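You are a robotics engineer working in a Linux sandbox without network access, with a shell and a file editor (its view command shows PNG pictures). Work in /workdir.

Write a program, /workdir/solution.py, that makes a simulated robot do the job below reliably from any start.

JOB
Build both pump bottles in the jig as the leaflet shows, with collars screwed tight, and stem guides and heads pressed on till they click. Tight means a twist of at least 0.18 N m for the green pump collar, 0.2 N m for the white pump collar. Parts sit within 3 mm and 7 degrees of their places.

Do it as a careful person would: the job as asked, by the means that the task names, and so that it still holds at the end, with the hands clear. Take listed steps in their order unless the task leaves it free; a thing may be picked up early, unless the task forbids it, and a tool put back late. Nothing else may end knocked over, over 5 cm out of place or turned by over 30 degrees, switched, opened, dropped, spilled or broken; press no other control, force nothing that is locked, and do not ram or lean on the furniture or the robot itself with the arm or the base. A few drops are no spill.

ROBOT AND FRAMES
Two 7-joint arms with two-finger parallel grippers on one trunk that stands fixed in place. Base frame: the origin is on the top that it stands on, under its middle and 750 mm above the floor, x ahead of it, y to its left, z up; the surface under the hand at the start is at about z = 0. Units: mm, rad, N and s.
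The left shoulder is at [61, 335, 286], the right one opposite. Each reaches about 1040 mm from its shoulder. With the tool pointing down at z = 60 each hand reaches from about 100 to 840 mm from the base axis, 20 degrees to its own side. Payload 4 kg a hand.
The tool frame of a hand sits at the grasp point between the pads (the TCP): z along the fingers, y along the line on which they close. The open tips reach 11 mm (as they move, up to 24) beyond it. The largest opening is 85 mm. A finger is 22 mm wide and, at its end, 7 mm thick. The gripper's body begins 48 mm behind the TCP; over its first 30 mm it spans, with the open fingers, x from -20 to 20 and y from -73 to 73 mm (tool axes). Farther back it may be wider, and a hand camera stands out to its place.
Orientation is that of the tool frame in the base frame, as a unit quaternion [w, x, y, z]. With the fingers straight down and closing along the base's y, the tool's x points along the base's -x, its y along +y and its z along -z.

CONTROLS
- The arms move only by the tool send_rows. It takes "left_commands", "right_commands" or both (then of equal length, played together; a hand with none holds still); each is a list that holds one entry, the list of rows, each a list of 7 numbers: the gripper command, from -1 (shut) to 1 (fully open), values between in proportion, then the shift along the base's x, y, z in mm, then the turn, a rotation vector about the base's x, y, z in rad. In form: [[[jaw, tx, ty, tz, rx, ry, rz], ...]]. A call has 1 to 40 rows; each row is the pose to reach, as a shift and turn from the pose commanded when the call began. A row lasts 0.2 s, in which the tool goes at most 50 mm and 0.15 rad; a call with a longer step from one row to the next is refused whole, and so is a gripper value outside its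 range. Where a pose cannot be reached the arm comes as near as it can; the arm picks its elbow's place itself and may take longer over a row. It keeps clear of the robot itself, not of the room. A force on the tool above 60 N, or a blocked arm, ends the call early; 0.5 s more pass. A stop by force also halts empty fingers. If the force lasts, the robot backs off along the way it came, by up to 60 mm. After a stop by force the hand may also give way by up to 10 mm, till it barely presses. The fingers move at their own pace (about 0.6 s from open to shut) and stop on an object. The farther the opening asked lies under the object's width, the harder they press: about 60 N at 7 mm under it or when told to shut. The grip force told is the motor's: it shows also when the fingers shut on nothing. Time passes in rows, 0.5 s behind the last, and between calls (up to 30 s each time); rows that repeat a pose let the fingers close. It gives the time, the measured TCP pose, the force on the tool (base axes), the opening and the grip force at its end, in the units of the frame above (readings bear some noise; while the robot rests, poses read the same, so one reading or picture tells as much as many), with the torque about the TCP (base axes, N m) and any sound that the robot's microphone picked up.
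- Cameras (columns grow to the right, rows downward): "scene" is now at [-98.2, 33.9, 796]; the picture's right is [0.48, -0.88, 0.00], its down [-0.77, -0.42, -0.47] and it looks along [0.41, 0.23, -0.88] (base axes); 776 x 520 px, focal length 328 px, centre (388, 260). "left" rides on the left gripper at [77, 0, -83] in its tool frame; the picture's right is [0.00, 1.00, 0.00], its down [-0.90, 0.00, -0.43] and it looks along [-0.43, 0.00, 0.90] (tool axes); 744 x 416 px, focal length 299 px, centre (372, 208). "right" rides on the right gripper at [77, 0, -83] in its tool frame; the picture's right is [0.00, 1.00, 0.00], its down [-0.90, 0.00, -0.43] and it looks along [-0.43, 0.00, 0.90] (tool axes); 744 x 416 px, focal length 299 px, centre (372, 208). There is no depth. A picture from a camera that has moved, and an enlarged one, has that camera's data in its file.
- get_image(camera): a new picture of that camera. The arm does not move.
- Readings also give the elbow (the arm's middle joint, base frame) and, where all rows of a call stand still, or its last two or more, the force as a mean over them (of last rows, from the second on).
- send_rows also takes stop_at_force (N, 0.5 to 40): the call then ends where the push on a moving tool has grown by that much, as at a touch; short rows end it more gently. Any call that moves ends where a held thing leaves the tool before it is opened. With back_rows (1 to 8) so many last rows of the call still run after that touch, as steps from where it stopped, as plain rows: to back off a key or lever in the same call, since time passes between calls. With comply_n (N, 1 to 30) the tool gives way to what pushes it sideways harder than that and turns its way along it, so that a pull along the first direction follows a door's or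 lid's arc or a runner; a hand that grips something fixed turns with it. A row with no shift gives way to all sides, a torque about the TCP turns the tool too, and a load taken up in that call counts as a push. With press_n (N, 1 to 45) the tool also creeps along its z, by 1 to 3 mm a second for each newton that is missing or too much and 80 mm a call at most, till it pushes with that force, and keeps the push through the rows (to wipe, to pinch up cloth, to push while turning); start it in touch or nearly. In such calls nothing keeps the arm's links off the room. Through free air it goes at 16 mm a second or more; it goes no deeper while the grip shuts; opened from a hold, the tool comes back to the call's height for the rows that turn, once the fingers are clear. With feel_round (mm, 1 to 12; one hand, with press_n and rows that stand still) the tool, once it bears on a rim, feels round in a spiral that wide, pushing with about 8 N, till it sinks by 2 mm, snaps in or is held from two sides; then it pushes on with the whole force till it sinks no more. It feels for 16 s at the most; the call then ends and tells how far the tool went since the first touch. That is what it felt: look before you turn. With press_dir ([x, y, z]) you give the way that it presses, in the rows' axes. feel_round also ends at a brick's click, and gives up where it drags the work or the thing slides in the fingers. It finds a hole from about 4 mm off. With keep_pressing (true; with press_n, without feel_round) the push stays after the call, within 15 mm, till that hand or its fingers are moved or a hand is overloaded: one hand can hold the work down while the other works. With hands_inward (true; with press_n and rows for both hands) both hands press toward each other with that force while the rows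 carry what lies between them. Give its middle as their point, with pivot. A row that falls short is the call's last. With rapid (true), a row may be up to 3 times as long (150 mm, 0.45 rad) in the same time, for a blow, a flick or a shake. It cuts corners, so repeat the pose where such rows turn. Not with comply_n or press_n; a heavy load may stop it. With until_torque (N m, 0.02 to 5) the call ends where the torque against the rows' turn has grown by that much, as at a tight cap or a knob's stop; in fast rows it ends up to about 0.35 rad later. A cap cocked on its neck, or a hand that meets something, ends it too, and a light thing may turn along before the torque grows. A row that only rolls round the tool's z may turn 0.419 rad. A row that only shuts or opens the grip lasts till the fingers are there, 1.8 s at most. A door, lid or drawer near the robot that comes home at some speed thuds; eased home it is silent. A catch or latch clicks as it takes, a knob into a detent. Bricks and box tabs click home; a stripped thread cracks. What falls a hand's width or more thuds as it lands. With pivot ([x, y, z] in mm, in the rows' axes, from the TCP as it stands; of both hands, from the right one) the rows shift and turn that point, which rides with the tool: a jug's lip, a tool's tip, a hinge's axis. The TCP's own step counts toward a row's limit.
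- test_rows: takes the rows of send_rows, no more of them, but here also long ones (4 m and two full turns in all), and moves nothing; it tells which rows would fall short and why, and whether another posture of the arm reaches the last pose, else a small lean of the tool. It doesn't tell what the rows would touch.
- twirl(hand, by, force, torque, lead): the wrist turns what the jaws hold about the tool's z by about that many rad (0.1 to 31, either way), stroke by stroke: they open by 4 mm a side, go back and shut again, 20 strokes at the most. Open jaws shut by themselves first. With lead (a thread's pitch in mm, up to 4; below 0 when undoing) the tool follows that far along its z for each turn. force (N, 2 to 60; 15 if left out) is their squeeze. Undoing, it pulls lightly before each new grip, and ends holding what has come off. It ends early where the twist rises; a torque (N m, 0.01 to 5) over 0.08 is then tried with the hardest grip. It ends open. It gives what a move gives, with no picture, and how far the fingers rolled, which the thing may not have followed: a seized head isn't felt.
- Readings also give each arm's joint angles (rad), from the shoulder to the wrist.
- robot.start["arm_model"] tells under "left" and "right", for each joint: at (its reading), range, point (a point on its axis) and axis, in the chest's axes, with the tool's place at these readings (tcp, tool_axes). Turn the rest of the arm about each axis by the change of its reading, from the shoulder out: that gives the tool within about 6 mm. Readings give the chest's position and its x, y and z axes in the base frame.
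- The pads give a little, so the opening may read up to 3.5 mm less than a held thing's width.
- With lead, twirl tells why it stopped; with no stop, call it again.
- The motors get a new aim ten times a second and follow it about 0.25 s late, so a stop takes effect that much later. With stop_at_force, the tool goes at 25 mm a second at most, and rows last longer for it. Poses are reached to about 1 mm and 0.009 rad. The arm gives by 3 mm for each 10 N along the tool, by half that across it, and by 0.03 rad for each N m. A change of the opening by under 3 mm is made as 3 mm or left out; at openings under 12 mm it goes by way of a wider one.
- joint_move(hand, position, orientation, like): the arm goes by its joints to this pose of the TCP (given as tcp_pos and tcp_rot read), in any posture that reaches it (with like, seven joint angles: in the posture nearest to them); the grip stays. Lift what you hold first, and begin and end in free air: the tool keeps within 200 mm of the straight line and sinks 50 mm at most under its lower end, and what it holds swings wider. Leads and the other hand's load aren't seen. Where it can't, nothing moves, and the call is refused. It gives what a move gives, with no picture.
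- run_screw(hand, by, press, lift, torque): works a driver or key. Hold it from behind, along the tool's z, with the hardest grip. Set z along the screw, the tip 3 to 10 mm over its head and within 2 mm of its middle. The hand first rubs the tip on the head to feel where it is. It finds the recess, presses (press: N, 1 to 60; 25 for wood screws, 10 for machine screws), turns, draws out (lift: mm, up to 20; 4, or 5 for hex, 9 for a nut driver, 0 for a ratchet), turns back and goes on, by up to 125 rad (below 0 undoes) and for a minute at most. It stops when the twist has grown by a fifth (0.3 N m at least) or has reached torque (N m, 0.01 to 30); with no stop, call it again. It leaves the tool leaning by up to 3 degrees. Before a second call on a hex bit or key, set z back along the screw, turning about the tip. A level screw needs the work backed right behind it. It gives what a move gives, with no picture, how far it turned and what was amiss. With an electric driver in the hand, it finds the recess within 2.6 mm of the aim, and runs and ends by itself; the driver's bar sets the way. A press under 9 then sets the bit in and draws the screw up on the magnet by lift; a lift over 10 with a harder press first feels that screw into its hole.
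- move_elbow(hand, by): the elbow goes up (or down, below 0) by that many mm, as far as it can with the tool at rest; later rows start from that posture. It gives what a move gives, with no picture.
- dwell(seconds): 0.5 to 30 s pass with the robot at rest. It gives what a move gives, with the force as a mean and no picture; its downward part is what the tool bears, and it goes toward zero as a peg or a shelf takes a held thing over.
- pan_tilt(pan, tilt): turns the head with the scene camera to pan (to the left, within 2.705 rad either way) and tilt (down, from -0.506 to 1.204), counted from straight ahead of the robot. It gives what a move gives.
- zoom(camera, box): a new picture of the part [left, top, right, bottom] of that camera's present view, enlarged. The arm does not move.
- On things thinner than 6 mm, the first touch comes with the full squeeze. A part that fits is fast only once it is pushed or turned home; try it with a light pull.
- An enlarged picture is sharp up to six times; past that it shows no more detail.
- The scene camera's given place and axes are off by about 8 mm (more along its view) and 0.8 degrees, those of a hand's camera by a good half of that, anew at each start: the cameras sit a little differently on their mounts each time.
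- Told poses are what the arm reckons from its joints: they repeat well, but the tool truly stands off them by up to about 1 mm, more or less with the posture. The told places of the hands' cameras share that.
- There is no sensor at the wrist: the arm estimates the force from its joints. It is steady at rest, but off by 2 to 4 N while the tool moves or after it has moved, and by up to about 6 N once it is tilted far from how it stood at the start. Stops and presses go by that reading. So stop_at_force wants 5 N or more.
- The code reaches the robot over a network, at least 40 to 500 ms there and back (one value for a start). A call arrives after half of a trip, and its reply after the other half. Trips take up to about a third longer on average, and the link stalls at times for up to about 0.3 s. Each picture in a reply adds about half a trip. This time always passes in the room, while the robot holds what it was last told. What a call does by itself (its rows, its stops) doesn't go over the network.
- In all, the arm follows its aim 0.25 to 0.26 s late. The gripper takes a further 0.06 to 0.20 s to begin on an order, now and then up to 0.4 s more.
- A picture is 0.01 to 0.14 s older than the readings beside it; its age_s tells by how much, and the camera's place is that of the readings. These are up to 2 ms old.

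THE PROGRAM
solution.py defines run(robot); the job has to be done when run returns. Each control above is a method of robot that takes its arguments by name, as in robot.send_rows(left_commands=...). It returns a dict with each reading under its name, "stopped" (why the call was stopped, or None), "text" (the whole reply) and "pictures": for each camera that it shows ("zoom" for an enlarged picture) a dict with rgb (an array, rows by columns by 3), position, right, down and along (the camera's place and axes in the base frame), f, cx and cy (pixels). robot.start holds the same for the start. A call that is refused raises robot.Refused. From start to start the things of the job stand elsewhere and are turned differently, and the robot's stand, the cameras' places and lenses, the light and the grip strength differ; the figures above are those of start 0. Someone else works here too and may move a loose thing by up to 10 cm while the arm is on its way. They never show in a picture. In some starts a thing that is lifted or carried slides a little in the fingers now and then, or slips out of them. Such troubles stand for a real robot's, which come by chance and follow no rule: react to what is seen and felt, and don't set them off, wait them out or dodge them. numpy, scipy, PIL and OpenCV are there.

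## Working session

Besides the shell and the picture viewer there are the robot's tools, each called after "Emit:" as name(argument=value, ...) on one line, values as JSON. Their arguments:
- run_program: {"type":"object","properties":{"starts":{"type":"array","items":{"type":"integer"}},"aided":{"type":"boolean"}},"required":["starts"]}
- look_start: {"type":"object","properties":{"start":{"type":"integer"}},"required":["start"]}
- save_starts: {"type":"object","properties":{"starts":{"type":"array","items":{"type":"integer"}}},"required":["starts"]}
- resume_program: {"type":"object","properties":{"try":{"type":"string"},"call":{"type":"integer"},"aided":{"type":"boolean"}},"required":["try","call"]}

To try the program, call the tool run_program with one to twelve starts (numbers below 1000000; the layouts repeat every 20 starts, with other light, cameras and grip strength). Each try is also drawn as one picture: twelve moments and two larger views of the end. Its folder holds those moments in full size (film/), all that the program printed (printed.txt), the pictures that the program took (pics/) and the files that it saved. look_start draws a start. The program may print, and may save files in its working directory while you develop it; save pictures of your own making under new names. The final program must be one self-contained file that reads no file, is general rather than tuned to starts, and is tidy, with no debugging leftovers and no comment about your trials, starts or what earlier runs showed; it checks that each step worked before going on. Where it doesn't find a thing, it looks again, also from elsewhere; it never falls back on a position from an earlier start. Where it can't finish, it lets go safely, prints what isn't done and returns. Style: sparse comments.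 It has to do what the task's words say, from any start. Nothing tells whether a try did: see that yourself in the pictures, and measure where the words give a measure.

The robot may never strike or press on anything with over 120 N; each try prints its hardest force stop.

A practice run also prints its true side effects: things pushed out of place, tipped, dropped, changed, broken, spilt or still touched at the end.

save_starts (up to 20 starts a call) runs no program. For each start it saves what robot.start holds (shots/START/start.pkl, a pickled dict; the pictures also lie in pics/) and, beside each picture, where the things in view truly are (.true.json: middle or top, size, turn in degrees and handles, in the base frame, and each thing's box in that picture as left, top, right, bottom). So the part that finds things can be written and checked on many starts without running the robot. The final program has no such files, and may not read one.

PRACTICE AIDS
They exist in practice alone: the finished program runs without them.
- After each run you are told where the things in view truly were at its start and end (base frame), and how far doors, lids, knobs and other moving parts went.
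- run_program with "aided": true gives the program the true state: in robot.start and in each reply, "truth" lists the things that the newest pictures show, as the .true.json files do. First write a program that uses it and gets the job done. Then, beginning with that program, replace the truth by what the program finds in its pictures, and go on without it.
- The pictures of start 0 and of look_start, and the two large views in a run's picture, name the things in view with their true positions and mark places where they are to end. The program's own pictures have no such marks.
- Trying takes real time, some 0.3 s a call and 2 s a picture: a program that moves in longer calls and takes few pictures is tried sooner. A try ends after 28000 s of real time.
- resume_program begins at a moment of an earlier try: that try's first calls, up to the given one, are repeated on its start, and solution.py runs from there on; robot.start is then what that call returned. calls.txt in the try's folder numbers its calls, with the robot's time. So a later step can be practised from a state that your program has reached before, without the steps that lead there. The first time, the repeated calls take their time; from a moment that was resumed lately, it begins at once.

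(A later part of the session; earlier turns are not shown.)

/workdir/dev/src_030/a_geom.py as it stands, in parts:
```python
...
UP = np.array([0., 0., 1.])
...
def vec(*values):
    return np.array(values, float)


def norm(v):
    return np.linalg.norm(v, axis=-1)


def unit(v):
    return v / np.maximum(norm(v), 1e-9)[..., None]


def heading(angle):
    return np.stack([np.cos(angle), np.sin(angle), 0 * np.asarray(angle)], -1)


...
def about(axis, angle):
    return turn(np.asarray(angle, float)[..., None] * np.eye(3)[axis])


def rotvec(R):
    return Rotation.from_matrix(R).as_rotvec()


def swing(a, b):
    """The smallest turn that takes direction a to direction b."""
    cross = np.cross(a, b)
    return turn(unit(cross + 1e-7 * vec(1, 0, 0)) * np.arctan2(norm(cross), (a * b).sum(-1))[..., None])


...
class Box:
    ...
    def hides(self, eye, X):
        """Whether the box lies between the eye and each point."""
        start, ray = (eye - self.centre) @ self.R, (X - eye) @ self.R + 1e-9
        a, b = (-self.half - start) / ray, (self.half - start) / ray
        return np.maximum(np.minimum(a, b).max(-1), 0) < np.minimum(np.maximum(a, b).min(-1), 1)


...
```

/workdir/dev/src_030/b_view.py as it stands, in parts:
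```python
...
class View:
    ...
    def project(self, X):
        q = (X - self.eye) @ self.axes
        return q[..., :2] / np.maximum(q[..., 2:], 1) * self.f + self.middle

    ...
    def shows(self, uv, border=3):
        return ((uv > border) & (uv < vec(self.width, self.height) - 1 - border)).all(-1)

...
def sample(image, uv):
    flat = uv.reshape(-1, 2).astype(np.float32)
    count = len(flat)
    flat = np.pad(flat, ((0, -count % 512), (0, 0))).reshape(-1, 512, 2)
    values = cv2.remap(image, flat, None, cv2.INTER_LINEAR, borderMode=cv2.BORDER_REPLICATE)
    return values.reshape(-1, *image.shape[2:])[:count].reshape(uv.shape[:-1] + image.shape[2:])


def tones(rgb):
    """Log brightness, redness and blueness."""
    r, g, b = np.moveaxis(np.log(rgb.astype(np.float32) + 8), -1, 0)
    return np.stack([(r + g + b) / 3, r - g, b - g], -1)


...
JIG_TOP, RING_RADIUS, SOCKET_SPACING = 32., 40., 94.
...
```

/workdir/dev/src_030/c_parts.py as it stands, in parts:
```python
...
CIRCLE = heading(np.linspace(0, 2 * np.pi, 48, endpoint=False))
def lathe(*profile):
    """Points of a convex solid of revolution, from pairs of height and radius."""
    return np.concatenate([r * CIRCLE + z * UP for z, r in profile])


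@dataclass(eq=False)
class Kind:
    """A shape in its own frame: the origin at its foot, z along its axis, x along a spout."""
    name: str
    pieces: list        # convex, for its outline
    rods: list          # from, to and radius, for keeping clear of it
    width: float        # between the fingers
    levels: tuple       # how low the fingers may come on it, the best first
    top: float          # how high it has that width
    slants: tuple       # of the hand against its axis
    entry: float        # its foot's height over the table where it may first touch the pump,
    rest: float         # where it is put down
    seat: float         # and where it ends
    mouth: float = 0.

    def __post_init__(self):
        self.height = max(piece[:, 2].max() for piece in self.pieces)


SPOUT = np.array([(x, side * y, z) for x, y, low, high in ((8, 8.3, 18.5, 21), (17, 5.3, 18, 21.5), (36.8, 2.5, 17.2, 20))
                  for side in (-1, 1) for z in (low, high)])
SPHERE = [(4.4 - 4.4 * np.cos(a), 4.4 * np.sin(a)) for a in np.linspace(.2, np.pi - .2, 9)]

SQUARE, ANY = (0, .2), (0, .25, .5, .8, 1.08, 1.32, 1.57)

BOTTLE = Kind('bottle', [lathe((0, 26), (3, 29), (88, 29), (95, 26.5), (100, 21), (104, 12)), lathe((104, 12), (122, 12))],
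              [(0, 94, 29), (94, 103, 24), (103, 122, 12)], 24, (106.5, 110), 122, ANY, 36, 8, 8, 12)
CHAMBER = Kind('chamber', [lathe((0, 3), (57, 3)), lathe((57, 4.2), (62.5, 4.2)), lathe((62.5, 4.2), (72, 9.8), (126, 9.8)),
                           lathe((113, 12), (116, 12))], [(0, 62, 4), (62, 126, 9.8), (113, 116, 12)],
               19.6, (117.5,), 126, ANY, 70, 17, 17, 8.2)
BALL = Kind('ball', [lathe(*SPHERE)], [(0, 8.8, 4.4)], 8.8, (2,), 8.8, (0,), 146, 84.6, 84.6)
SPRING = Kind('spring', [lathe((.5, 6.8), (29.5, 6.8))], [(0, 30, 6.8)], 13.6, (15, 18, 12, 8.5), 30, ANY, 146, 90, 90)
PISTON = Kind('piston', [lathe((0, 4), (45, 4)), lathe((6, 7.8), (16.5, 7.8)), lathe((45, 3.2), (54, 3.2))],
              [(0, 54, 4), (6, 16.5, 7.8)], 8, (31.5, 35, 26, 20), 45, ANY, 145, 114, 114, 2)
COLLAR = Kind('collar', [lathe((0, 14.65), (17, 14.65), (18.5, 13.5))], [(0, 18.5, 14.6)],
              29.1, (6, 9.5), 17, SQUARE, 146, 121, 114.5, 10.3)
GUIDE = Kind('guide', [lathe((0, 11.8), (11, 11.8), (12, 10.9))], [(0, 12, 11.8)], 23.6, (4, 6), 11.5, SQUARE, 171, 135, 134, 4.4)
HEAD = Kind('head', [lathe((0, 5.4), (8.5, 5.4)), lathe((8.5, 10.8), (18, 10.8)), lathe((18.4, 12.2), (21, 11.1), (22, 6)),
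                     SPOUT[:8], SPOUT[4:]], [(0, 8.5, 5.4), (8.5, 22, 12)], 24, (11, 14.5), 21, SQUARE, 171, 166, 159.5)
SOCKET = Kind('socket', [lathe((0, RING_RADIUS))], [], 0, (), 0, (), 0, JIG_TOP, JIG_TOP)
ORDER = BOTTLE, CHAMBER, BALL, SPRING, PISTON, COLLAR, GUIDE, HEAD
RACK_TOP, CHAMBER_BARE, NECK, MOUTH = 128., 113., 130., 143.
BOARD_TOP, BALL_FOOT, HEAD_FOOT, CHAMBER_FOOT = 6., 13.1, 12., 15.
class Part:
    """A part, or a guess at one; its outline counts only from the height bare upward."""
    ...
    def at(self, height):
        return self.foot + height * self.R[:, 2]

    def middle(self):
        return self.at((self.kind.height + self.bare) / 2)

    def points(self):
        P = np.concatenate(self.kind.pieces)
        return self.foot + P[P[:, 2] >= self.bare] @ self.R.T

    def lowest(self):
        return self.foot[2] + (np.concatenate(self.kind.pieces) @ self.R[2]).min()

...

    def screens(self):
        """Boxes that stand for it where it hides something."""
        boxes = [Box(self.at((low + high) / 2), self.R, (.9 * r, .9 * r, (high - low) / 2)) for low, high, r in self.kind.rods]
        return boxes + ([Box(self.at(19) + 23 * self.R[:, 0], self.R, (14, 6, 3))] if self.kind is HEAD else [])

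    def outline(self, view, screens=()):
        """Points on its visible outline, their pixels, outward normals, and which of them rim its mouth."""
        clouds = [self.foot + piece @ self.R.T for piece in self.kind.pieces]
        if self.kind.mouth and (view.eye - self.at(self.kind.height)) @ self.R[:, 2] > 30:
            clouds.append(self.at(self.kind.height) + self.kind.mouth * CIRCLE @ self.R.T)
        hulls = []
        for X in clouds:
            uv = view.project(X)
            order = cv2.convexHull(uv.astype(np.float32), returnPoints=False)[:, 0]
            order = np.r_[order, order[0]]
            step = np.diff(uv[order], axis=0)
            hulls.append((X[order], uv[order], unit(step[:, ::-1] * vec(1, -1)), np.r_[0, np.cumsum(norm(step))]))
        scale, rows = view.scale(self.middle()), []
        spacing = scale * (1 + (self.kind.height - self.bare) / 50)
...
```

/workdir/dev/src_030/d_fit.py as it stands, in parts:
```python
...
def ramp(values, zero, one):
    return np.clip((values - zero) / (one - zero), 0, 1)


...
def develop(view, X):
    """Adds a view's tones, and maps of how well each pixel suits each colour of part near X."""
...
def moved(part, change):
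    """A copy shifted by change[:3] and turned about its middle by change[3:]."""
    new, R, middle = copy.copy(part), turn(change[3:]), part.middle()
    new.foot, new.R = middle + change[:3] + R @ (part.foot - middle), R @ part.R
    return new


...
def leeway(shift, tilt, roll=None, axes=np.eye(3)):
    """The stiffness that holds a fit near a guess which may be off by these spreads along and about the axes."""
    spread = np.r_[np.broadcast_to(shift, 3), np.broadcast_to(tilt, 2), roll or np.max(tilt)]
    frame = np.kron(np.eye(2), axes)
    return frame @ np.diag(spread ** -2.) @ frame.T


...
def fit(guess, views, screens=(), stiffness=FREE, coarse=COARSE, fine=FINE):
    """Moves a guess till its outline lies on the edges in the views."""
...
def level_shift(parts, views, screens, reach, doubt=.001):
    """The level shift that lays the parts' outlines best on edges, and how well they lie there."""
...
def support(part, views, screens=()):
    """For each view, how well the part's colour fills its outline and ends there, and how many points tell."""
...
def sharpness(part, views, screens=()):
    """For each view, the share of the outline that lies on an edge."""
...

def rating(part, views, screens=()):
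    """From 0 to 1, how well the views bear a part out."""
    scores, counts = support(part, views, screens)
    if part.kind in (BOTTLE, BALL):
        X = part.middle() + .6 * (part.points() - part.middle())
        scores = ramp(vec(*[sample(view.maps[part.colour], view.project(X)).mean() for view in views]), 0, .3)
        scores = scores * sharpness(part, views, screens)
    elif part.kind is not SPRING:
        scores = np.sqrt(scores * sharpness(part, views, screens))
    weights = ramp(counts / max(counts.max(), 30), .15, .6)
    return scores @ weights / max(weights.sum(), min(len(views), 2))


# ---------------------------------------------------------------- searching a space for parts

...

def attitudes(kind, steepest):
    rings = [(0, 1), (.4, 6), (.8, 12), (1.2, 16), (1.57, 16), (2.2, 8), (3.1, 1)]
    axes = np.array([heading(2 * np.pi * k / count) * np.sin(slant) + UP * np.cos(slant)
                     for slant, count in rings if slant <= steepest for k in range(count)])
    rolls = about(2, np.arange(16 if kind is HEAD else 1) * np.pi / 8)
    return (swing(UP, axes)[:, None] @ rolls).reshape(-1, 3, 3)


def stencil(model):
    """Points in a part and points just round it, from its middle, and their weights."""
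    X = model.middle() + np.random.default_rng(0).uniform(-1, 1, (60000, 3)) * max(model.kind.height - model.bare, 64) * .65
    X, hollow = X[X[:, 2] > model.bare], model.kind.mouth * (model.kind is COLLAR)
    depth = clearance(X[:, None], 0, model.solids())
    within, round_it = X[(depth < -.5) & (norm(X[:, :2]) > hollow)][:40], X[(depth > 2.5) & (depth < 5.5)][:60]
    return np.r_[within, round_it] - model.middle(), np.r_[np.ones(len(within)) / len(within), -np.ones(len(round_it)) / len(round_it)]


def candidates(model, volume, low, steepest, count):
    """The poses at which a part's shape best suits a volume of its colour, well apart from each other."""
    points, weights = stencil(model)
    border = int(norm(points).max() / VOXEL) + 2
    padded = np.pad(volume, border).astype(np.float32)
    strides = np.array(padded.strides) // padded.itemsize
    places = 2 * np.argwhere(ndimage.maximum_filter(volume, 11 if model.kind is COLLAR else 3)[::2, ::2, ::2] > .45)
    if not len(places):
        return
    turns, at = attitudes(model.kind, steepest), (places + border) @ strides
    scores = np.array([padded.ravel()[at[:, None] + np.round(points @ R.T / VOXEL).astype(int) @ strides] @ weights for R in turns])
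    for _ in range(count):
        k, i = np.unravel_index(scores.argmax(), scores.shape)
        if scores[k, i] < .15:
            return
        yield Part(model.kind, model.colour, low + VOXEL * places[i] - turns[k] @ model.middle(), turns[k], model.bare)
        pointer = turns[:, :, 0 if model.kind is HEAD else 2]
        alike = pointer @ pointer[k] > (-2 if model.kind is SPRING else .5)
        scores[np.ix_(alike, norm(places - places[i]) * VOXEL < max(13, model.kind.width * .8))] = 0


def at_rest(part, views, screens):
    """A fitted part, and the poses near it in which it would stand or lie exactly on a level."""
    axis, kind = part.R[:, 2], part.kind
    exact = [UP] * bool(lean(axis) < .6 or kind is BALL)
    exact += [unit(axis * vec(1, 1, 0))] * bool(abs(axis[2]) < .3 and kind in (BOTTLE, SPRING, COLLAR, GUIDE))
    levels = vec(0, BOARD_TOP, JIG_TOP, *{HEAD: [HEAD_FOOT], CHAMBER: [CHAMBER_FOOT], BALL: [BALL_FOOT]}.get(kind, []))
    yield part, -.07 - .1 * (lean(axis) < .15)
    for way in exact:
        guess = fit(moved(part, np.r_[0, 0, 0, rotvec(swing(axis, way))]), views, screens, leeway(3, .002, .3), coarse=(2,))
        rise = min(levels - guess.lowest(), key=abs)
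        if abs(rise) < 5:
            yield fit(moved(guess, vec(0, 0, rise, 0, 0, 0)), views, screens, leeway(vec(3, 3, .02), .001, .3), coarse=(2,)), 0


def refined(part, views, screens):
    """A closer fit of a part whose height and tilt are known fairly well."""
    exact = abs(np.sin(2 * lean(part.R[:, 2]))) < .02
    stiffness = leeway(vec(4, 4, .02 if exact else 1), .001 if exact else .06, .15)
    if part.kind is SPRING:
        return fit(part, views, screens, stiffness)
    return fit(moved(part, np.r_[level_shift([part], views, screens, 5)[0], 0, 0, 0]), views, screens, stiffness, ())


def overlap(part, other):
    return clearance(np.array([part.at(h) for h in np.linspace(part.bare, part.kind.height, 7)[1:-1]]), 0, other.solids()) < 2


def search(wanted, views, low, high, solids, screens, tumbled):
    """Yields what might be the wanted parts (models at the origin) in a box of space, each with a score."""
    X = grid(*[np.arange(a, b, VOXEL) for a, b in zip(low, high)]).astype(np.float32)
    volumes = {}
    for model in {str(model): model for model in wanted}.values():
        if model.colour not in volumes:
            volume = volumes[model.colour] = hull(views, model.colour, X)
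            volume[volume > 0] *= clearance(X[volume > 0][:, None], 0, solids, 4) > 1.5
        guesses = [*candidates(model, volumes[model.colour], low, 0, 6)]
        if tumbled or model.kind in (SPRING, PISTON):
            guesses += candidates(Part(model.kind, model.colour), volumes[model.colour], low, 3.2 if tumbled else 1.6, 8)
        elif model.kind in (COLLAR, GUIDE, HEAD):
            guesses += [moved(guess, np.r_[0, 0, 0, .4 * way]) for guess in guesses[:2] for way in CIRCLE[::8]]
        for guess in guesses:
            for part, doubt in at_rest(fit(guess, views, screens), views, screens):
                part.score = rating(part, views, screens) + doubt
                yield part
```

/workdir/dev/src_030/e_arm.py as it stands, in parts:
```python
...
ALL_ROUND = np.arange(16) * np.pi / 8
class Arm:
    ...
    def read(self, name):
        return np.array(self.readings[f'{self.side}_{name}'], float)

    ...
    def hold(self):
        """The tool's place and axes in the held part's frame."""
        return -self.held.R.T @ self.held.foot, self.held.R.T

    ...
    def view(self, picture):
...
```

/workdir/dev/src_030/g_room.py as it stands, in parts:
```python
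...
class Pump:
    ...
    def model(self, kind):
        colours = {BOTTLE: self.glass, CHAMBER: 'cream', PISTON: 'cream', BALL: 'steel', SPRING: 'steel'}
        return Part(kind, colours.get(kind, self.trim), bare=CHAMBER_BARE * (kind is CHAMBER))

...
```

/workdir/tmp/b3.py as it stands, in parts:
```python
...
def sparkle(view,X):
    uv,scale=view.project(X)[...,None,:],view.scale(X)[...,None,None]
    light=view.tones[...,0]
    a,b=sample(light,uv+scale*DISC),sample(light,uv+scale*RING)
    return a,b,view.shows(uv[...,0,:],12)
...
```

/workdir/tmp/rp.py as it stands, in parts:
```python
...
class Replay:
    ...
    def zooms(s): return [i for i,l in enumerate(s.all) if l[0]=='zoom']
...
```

View /workdir/tmp/a.png

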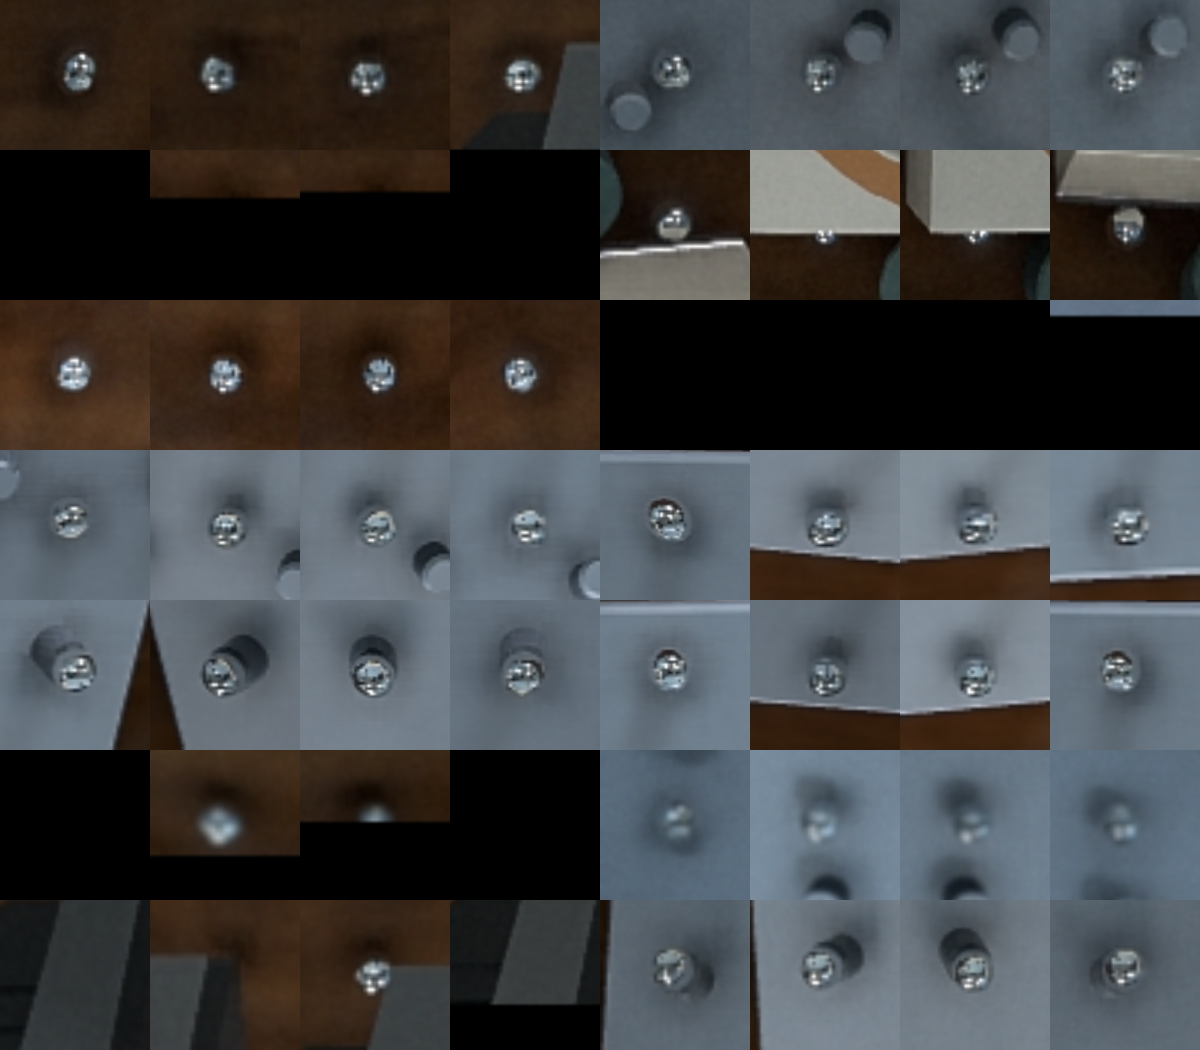

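```bash
cd /workdir && python3 - <<'E'
import pickle,numpy as np
np.set_printoptions(precision=1,suppress=True,linewidth=200)
for run,ii in (('030_start308',(202,213,223)),('030_start312',(188,199))):
    L=pickle.load(open(f'/workdir/runs/{run}/log.pkl','rb'))
    for j in ii:
      for i in range(j-2,j+1):
        n,k,r=L[i]
        c=[a for a in k if 'commands' in a]
        if not c: continue
        h=c[0].split('_')[0]
        print(run[-3:],i,h,{a:b for a,b in k.items() if 'commands' not in a},len(k[c[0]][0]),np.array(k[c[0]][0][-1][:4]),r[h+'_tcp_pos'],r[h+'_ft_force'],r[h+'_wrist_torque'],r[h+'_elbow'],r['stopped'])
      print()
E
python3 -m tmp.v1 030_start308:200 030_start308:211 030_start308:221 030_start312:186 030_start312:197 030_start308:198
```

```text
308 200 right {} 2 [ -0.4  -0.8  10.5 -20.3] [324.9, 109.5, 55.4] [-1.7, 1.2, 1.5] [-0.33, -0.24, -0.03] [279.0, -168.9, 607.0] None
308 201 right {'stop_at_force': 7} 12 [ -0.4  -1.2  15.  -28.2] [323.4, 121.8, 31.8] [-1.5, 0.6, 2.3] [-0.26, -0.21, 0.06] [302.1, -161.0, 586.0] stopped in row 11 (right hand): the force on the tool changed by as much as was asked; the commanded pose now lies on the row's line, as far along as the tool got

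308 211 left {} 2 [ -0.4  -1.9   8.5 -20.3] [324.0, 107.2, 55.2] [0.8, -2.2, 1.4] [0.24, -0.03, -0.04] [141.0, 28.0, 567.0] None
308 212 left {'stop_at_force': 7} 12 [ -0.4  -1.   15.  -28.2] [323.4, 119.8, 32.1] [-2.1, -2.3, 2.1] [0.18, -0.38, -0.11] [150.0, 19.9, 556.1] stopped in row 11 (left hand): the force on the tool changed by as much as was asked; the commanded pose now lies on the row's line, as far along as the tool got

308 221 left {} 2 [ -0.4  -5.6   0.2 -22.2] [335.5, 148.6, 59.5] [0.9, 0.3, 0.7] [-0.06, -0.06, -0.02] [282.1, 236.9, 631.0] None
308 222 left {'stop_at_force': 7} 12 [ -0.4  -8.3  -0.6 -30.9] [326.9, 148.5, 28.7] [-0.8, -2.2, -0.2] [0.33, -0.28, -0.18] [301.8, 228.0, 615.0] None
308 223 left {} 2 [-1.  0.  0.  0.] [326.9, 148.5, 28.7] [-1.0, -2.1, -0.1] [0.34, -0.28, -0.18] [301.8, 228.0, 615.0] None

312 186 left {} 2 [ -0.4  -0.1  10.7 -20.3] [262.7, 109.7, 54.9] [0.9, 1.0, 1.1] [0.05, 0.02, 0.18] [187.0, 92.9, 609.9] None
312 187 left {'stop_at_force': 7} 12 [ -0.4   1.9  15.  -28.2] [264.7, 121.7, 32.0] [0.9, 0.7, 3.6] [-0.08, 0.11, 0.2] [195.1, 82.0, 598.2] stopped in row 11 (left hand): the force on the tool changed by as much as was asked; the commanded pose now lies on the row's line, as far along as the tool got

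312 197 right {} 2 [ -0.4  -0.   -5.3 -22.3] [268.9, 154.8, 59.9] [-1.1, 0.7, -0.6] [-0.26, 0.0, -0.21] [196.1, -16.9, 533.0] None
312 198 right {'stop_at_force': 7} 12 [ -0.4  -1.1  -7.9 -31. ] [268.3, 147.0, 28.8] [-0.8, 1.7, 0.6] [-0.29, 0.15, -0.03] [200.0, -11.1, 521.7] None
312 199 right {} 2 [-1.  0.  0.  0.] [268.3, 147.1, 29.1] [-0.6, 1.8, 0.5] [-0.29, 0.17, -0.04] [200.0, -11.1, 521.7] None
```

```bash
cd /workdir && cat > tmp/b5.py <<'E'
from tmp.rp import *
DISC=np.concatenate([r*CIRCLE[::s,:2] for r,s in((.6,12),(1.4,6),(2.1,4),(2.8,3))]); RING=6.8*CIRCLE[::3,:2]
def sp(view,X):
    uv,scale=view.project(X)[...,None,:],view.scale(X)[...,None,None]
    light=view.tones[...,0]
    return sample(light,uv+scale*DISC).max(-1)-np.percentile(sample(light,uv+scale*RING),75,axis=-1)
for d in sorted(glob.glob('runs/028_*')+glob.glob('runs/030_*')):
    r=Replay(d); txt=open(d+'/out.txt').read(); o=[]
    for m in re.finditer(r'\[(\d+) \d+s\] take ball \w+ cost \S+ slant \S+ \S+ \[(.*?)\]',txt):
        i=int(m.group(1)); X=vec(*map(float,m.group(2).split()))+4.4*UP
        V=[develop(r.view(z),X) for z in [z for z in r.zooms() if z<=i][-2:]]
        o.append('close '+str(vec(*[sp(v,X) for v in V])))
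    for m in list(re.finditer(r'\[(\d+) \d+s\] ball \[(.*?)\]',txt))[:4]:
        i=int(m.group(1)); X=vec(*map(float,m.group(2).split()))+4.4*UP
        V=[develop(r.view(z),X) for z in [z for z in r.zooms() if z<=i][-4:]]
        o.append('far '+str(vec(*[sp(v,X) for v in V])))
    print(d[-3:],' '.join(o))
E
OMP_NUM_THREADS=1 python3 -m tmp.b5
```

```text
200 close [0.83 0.78] close [0.82 0.67] far [0.39 0.26 0.44 0.66] far [0.46 0.36 0.48 0.7 ]
201 close [0.94 0.67] close [0.85 0.92] far [0.34 0.06 0.33 0.66] far [0.4  0.28 0.45 0.57]
202 close [0.77 0.36] close [0.61 0.99] far [0.59 0.53 0.5  0.83] far [0.72 0.57 0.49 0.67]
203 close [1.02 0.98] close [1.08 0.52] far [0.46 0.48 0.57 0.76] far [0.58 0.42 0.68 0.86]
204 close [0.56 0.72] close [0.95 0.47] far [0.36 0.32 0.22 0.84] far [0.31 0.39 0.57 0.64]
206 close [0.67 0.39] close [0.9  0.77] far [0.44 0.38 0.27 0.65] far [0.54 0.45 0.5  0.54]
207 close [0.61 0.25] close [0.81 0.72] far [0.47 0.3  0.41 0.46] far [0.5  0.28 0.49 0.73]
208 close [0.85 0.58] close [0.77 0.97] far [0.53 0.42 0.59 0.81] far [0.57 0.36 0.59 0.76]
210 close [1.06 0.56] close [1.02 0.78] far [0.63 0.5  0.62 0.68] far [0.74 0.6  0.6  0.71]
211 close [0.9  0.45] close [0.66 0.75] far [0.38 0.36 0.33 0.54] far [0.45 0.26 0.47 0.78]
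213 close [0.93 0.49] close [0.62 0.67] far [0.54 0.28 0.38 0.55] far [0.68 0.41 0.4  0.65]
214 close [0.84 0.71] close [1.04 0.51] far [0.42 0.25 0.43 0.51] far [0.39 0.37 0.57 0.72]
305 close [1.09 0.74] close [1.14 0.86] close [0.16 0.06] close [0.12 0.14] far [0.61 0.52 0.46 0.94] far [0.76 0.64 0.53 0.72] far [0.06 0.09 0.07 0.17] far [0.77 0.67 0.71 0.83]
306 close [0.8  0.73] close [0.81 0.7 ] far [0.43 0.33 0.3  0.59] far [0.45 0.42 0.57 0.7 ]
308 close [0.89 0.75] close [0.76 0.78] far [0.36 0.38 0.39 0.58] far [0.35 0.36 0.28 0.65]
309 close [0.9  0.75] close [0.83 0.77] far [0.4  0.35 0.49 0.67] far [0.53 0.5  0.63 0.66]
312 close [0.87 0.59] close [0.86 0.7 ] far [0.3  0.26 0.11 0.45] far [0.4  0.35 0.37 0.61]
313 close [0.97 0.41] close [0.81 1.01] far [0.48 0.33 0.36 0.74] far [0.46 0.47 0.31 0.69]
314 close [0.97 0.37] close [1.02 1.06] far [0.45 0.43 0.26 0.93] far [0.47 0.46 0.63 0.74]
315 close [0.85 0.46] close [0.88 0.92] far [0.52 0.35 0.38 0.67] far [0.57 0.32 0.56 0.71]
316 close [0.78 0.38] close [0.8  1.07] far [0.45 0.27 0.32 0.65] far [0.39 0.21 0.45 0.67]
317 close [0.75 0.36] close [0.76 0.83] far [0.39 0.15 0.36 0.8 ] far [0.44 0.17 0.39 0.68]
318 close [0.82 0.36] close [0.94 1.02] far [0.32 0.36 0.25 0.72] far [0.5  0.39 0.51 0.61]
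319 close [0.83 0.6 ] close [0.79 0.8 ] far [0.31 0.18 0.26 0.6 ] far [0.3  0.26 0.5  0.6 ]
```

```bash
cd /workdir && cat > tmp/p1.py <<'E'
import re
def sub(f,a,b,n=1):
    s=open(f).read(); assert s.count(a)>=1,(f,a); assert n==0 or s.count(a)==n,(f,a,s.count(a)); open(f,'w').write(s.replace(a,b))
def between(f,a,b,new):
    s=open(f).read(); i=s.index(a); j=s.index(b,i) if b else len(s); open(f,'w').write(s[:i]+new+s[j:])
E
cat > tmp/p2.py <<'E'
from tmp.p1 import *
f='src/c_parts.py'
between(f,'@dataclass(eq=False)\nclass Kind','RACK_TOP, CHAMBER_BARE','''@dataclass
class Hold:
    """Where the fingers go on a part; heights count from the end that is away from the hand."""
    width: float
    levels: tuple       # how far down the fingers may come, the best first
    top: float          # how far up the part has that width
    slants: tuple       # of the hand against the part's axis


@dataclass(eq=False)
class Kind:
    """A shape in its own frame: the origin at its foot, z along its axis, x along a spout."""
    name: str
    pieces: list        # convex, for its outline
    rods: list          # from, to and radius, for keeping clear of it
    hold: Hold          # from the top, for putting it in
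    entry: float        # its foot's height over the table where it may first touch the pump,
    rest: float         # where it is put down
    seat: float         # and where it ends
    heel: Hold = None   # from the foot, for turning it over
    mouth: float = 0.   # the radii of its openings, at the top and at the foot
    cavity: float = 0.
    poses: tuple = ()   # which way is up when it has fallen over

    def __post_init__(self):
        self.height, self.width = max(piece[:, 2].max() for piece in self.pieces), self.hold and self.hold.width


SPOUT = np.array([(x, side * y, z) for x, y, low, high in ((8, 8.3, 18.5, 21), (17, 5.3, 18, 21.5), (36.8, 2.5, 17.2, 20))
                  for side in (-1, 1) for z in (low, high)])
SPHERE = [(4.4 - 4.4 * np.cos(a), 4.4 * np.sin(a)) for a in np.linspace(.2, np.pi - .2, 9)]
SQUARE, ANY = (0, .2), (0, .25, .5, .8, 1.08, 1.32, 1.57)
SIDE = vec(1, 0, 0)

BOTTLE = Kind('bottle', [lathe((0, 26), (3, 29), (88, 29), (95, 26.5), (100, 21), (104, 12)), lathe((104, 12), (122, 12))],
              [(0, 94, 29), (94, 103, 24), (103, 122, 12)], Hold(24, (106.5, 110), 122, ANY), 36, 8, 8,
              heel=Hold(58, (55, 70), 119, ANY), mouth=12, poses=(SIDE,))
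CHAMBER = Kind('chamber', [lathe((0, 3), (57, 3)), lathe((57, 4.2), (62.5, 4.2)), lathe((62.5, 4.2), (72, 9.8), (126, 9.8)),
                           lathe((113, 12), (116, 12))], [(0, 62, 4), (62, 126, 9.8), (113, 116, 12)],
               Hold(19.6, (117.5,), 126, ANY), 70, 17, 17,
               heel=Hold(19.6, (28, 20), 54, ANY), mouth=8.2, poses=(vec(1, 0, .04),))
BALL = Kind('ball', [lathe(*SPHERE)], [(0, 8.8, 4.4)], Hold(8.8, (2,), 8.8, (0, .3, .6)), 146, 84.6, 84.6)
SPRING = Kind('spring', [lathe((.5, 6.8), (29.5, 6.8))], [(0, 30, 6.8)], Hold(13.6, (15, 18, 12, 8.5), 30, ANY), 146, 90, 90,
              poses=(SIDE,))
PISTON = Kind('piston', [lathe((0, 4), (45, 4)), lathe((6, 7.8), (16.5, 7.8)), lathe((45, 3.2), (54, 3.2))],
              [(0, 54, 4), (6, 16.5, 7.8)], Hold(8, (31.5, 35, 26, 20), 45, ANY), 145, 114, 114,
              heel=Hold(15.6, (32, 36), 48, ANY), mouth=2, poses=(vec(1, 0, -.12),))
COLLAR = Kind('collar', [lathe((0, 14.65), (17, 14.65), (18.5, 13.5))], [(0, 18.5, 14.6)],
              Hold(29.1, (6, 9.5), 17, SQUARE), 146, 121, 114.5,
              heel=Hold(29.1, (10.5,), 18.5, ANY), mouth=10.3, cavity=13, poses=(SIDE, -UP))
GUIDE = Kind('guide', [lathe((0, 11.8), (11, 11.8), (12, 10.9))], [(0, 12, 11.8)], Hold(23.6, (4, 6), 11.5, SQUARE), 171, 135, 134,
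             heel=Hold(23.6, (6,), 12, ANY), mouth=4.4, cavity=10, poses=(SIDE, -UP))
HEAD = Kind('head', [lathe((0, 5.4), (8.5, 5.4)), lathe((8.5, 10.8), (18, 10.8)), lathe((18.4, 12.2), (21, 11.1), (22, 6)),
                     SPOUT[:8], SPOUT[4:]], [(0, 8.5, 5.4), (8.5, 22, 12)], Hold(24, (11, 14.5), 21, SQUARE), 171, 166, 159.5,
            heel=Hold(10.8, (15,), 22, ANY), poses=(vec(-.26, .95, .16), vec(-.26, -.95, .16), -UP))
SOCKET = Kind('socket', [lathe((0, RING_RADIUS))], [], None, 0, JIG_TOP, JIG_TOP)
ORDER = BOTTLE, CHAMBER, BALL, SPRING, PISTON, COLLAR, GUIDE, HEAD
''')
sub(f,'''        if self.kind.mouth and (view.eye - self.at(self.kind.height)) @ self.R[:, 2] > 30:
            clouds.append(self.at(self.kind.height) + self.kind.mouth * CIRCLE @ self.R.T)
''','''        above = (view.eye - self.foot) @ self.R[:, 2]
        if self.kind.mouth and above > self.kind.height + 30:
            clouds.append(self.at(self.kind.height) + self.kind.mouth * CIRCLE @ self.R.T)
        elif self.kind.cavity and above < -30:
            clouds.append(self.foot + self.kind.cavity * CIRCLE @ self.R.T)
''')
sub(f,'which of them rim its mouth.','which of them rim an opening.')
sub(f,'''    def screens(self):
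''','''    def settlings(self):
        """The turns that would bring it to each of the attitudes in which it rests on a level."""
        roll = np.eye(3) if self.kind is HEAD else about(2, np.arctan2(self.R[2, 1], self.R[2, 0]))
        return rotvec(swing(unit(np.array([UP, *self.kind.poses])) @ (self.R @ roll).T, UP))

    def screens(self):
''')

f='src/d_fit.py'
between(f,'def rating(','# ---------------------------------------------------------------- searching','''def sparkle(view, X):
    """How much brighter than round it the picture gets within a ball's breadth of each point."""
    uv, scale = view.project(X)[..., None, :], view.scale(X)[..., None, None]
    disc = np.concatenate([radius * CIRCLE[::step] for radius, step in ((.6, 12), (1.4, 6), (2.1, 4), (2.8, 3))])
    within, round_it = (sample(view.tones[..., 0], uv + scale * offsets[:, :2]) for offsets in (disc, 6.8 * CIRCLE[::3]))
    return within.max(-1) - np.sort(round_it, -1)[..., -4]


def rating(part, views, screens=()):
    """From 0 to 1, how well the views bear a part out."""
    scores, counts = support(part, views, screens)
    if part.kind is BALL:
        scores = ramp(vec(*[sparkle(view, part.middle()) for view in views]), .05, .55)
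    elif part.kind is BOTTLE:
        X = part.middle() + .6 * (part.points() - part.middle())
        scores = ramp(vec(*[sample(view.maps[part.colour], view.project(X)).mean() for view in views]), 0, .3)
        scores = scores * sharpness(part, views, screens)
    elif part.kind is not SPRING:
        scores = np.sqrt(scores * sharpness(part, views, screens))
    weights = ramp(counts / max(counts.max(), 1 if part.kind is BALL else 30), .15, .6)
    return scores @ weights / max(weights.sum(), min(len(views), 2))


''')
between(f,'def attitudes(','def stencil','''def attitudes(kind, steepest):
    rings = [(0, 1), (.4, 6), (.8, 12), (1.2, 16), (1.57, 16), (2.2, 8), (3.1, 1)]
    axes = np.array([heading(2 * np.pi * k / count) * np.sin(slant) + UP * np.cos(slant)
                     for slant, count in rings if slant <= steepest for k in range(count)])
    rolls = about(2, ALL_ROUND if kind is HEAD else [0])
    return (swing(UP, axes)[:, None] @ rolls).reshape(-1, 3, 3)


def toppled(kind):
    """The attitudes in which a part lies when it has fallen over."""
    return (about(2, np.arange(32) * np.pi / 16)[:, None] @ swing(unit(np.array(kind.poses)), UP)).reshape(-1, 3, 3)


''')
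sub(f,'def candidates(model, volume, low, steepest, count):','def candidates(model, volume, low, turns, count):')
sub(f,'turns, at = attitudes(model.kind, steepest), (places + border) @ strides','at = (places + border) @ strides')
between(f,'def at_rest(','def overlap','''def at_rest(part, views, screens):
    """The poses near a fitted part's in which it would stand or lie exactly on a level."""
    levels = vec(0, BOARD_TOP, JIG_TOP, *{HEAD: [HEAD_FOOT], CHAMBER: [CHAMBER_FOOT]}.get(part.kind, []))
    for settling in part.settlings():
        if norm(settling) < .6:
            guess = fit(moved(part, np.r_[0, 0, 0, settling]), views, screens, leeway(3, .002, .3), coarse=(2,))
            rise = min(levels - guess.lowest(), key=abs)
            if abs(rise) < 5:
                yield fit(moved(guess, vec(0, 0, rise, 0, 0, 0)), views, screens, leeway(vec(3, 3, .02), .001, .3), coarse=(2,))


def refined(part, views, screens):
    """A closer fit of a part whose height and tilt are known fairly well."""
    exact = norm(part.settlings()).min() < .01
    stiffness = leeway(vec(4, 4, .02 if exact else 1), .001 if exact else .06, .15)
    if part.kind is SPRING:
        return fit(part, views, screens, stiffness)
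    return fit(moved(part, np.r_[level_shift([part], views, screens, 5)[0], 0, 0, 0]), views, screens, stiffness, ())


''')
between(f,'        guesses = [*candidates(model',None,'''        kind, volume, whole = model.kind, volumes[model.colour], Part(model.kind, model.colour)
        guesses = [*candidates(model, volume, low, attitudes(kind, 0), 6)]
        if tumbled or kind in (SPRING, PISTON):
            guesses += candidates(whole, volume, low, attitudes(kind, 3.2 if tumbled else 1.6), 8)
        elif kind in (COLLAR, GUIDE, HEAD):
            guesses += [moved(guess, np.r_[0, 0, 0, .4 * way]) for guess in guesses[:2] for way in CIRCLE[::8]]
        free = [fit(guess, views, screens) for guess in guesses]
        lying = [fit(guess, views, screens, leeway(30, .01, 2.)) for guess in candidates(whole, volume, low, toppled(kind), 6 * tumbled)]
        for part in free + [pose for part in free + lying for pose in at_rest(part, views, screens)]:
            part.score = rating(part, views, screens) - (part in free) * (.07 + .1 * (norm(part.settlings()).min() < .15))
            yield part


def ball_scores(views, X, screens):
    """How plainly each point sparkles in the two views that show it least."""
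    values = []
    for view in views:
        shown = view.shows(view.project(X), 12) & ~np.any([screen.hides(view.eye, X) for screen in (*view.screens, *screens)], 0)
        values.append(np.where(shown, sparkle(view, X), 9))
    values = np.sort(values, 0)
    return np.where(values[1] < 9, np.minimum((values[0] + values[1]) / 2, 2 * values[0] + .1), 0)
''')
E
python3 -m tmp.p2; grep -n "\.levels\|\.slants\|\.top\b\|kind.width\|\.width" src/*.py | cut -c1-150
```

```text
src/b_view.py:10:        self.height, self.width = self.rgb.shape[:2]
src/b_view.py:38:        return ((uv > border) & (uv < vec(self.width, self.height) - 1 - border)).all(-1)
src/c_parts.py:36:        self.height, self.width = max(piece[:, 2].max() for piece in self.pieces), self.hold and self.hold.width
src/d_fit.py:261:        scores[np.ix_(alike, norm(places - places[i]) * VOXEL < max(13, model.kind.width * .8))] = 0
src/e_arm.py:93:        return self.held is not None and abs(self.gap - self.held.kind.width) < 3.5
src/e_arm.py:114:        self.grip(part.kind.width + 10)
src/f_plan.py:31:    spin, slant, rank, depth = grid(spins, slants, range(len(kind.levels)), [1.5, 3, 5]).reshape(-1, 4).T
src/f_plan.py:33:    height = np.take(kind.levels, rank.astype(int)) + depth * cos + PAD_HALF * sin - 5 * (cos + sin - 1)
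src/f_plan.py:34:    above = np.minimum(kind.top - height, PAD_HALF / sin)
src/f_plan.py:37:    p = height[:, None] * UP - (tip_reach(kind.width) - depth)[:, None] * R[:, :, 2]
src/f_plan.py:69:    return max(kind.rest, MOUTH + 1.5 - p[2] - lowest(R, finger_points(kind.width)))
src/f_plan.py:89:        tips = (feet + turns @ grip[0])[:, 2] + lowest(turns @ grip[1], finger_points(kind.width))
src/f_plan.py:101:    u, reach = arm.paths(np.stack([first, outlook(p, R, below, ceiling - 12, 0), p]), R, kind.width + 10, solids)
src/f_plan.py:112:    openings = kind.width + vec(13, 7, 4.2)
src/f_plan.py:113:    room = np.array([finger_room(p, R, [gap, kind.width], solids) for gap in openings])
src/f_plan.py:165:    return vec(*axis, foot + 9) - (tip_reach(COLLAR.width) - 6) * R[..., 2]
src/h_job.py:47:        if part.kind.slants is SQUARE and lean(part.R[:, 2]) > .1:
src/h_job.py:49:        return list(self.options(part, part.kind.slants, into_pump(part.kind, pump.axis, self.spout_axes), pump.parts.values()))
src/h_job.py:83:        arm.held = moved(held, np.r_[0, -held.at(kind.levels[0])[1], 0, squared])
src/h_job.py:372:            arm.grip(HEAD.width - 4)
src/h_job.py:374:            arm.grip(HEAD.width + 10)
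src/h_job.py:469:            arm.grip(COLLAR.width - squeeze)
src/h_job.py:470:            if abs(arm.gap - COLLAR.width) > 3.5:
```

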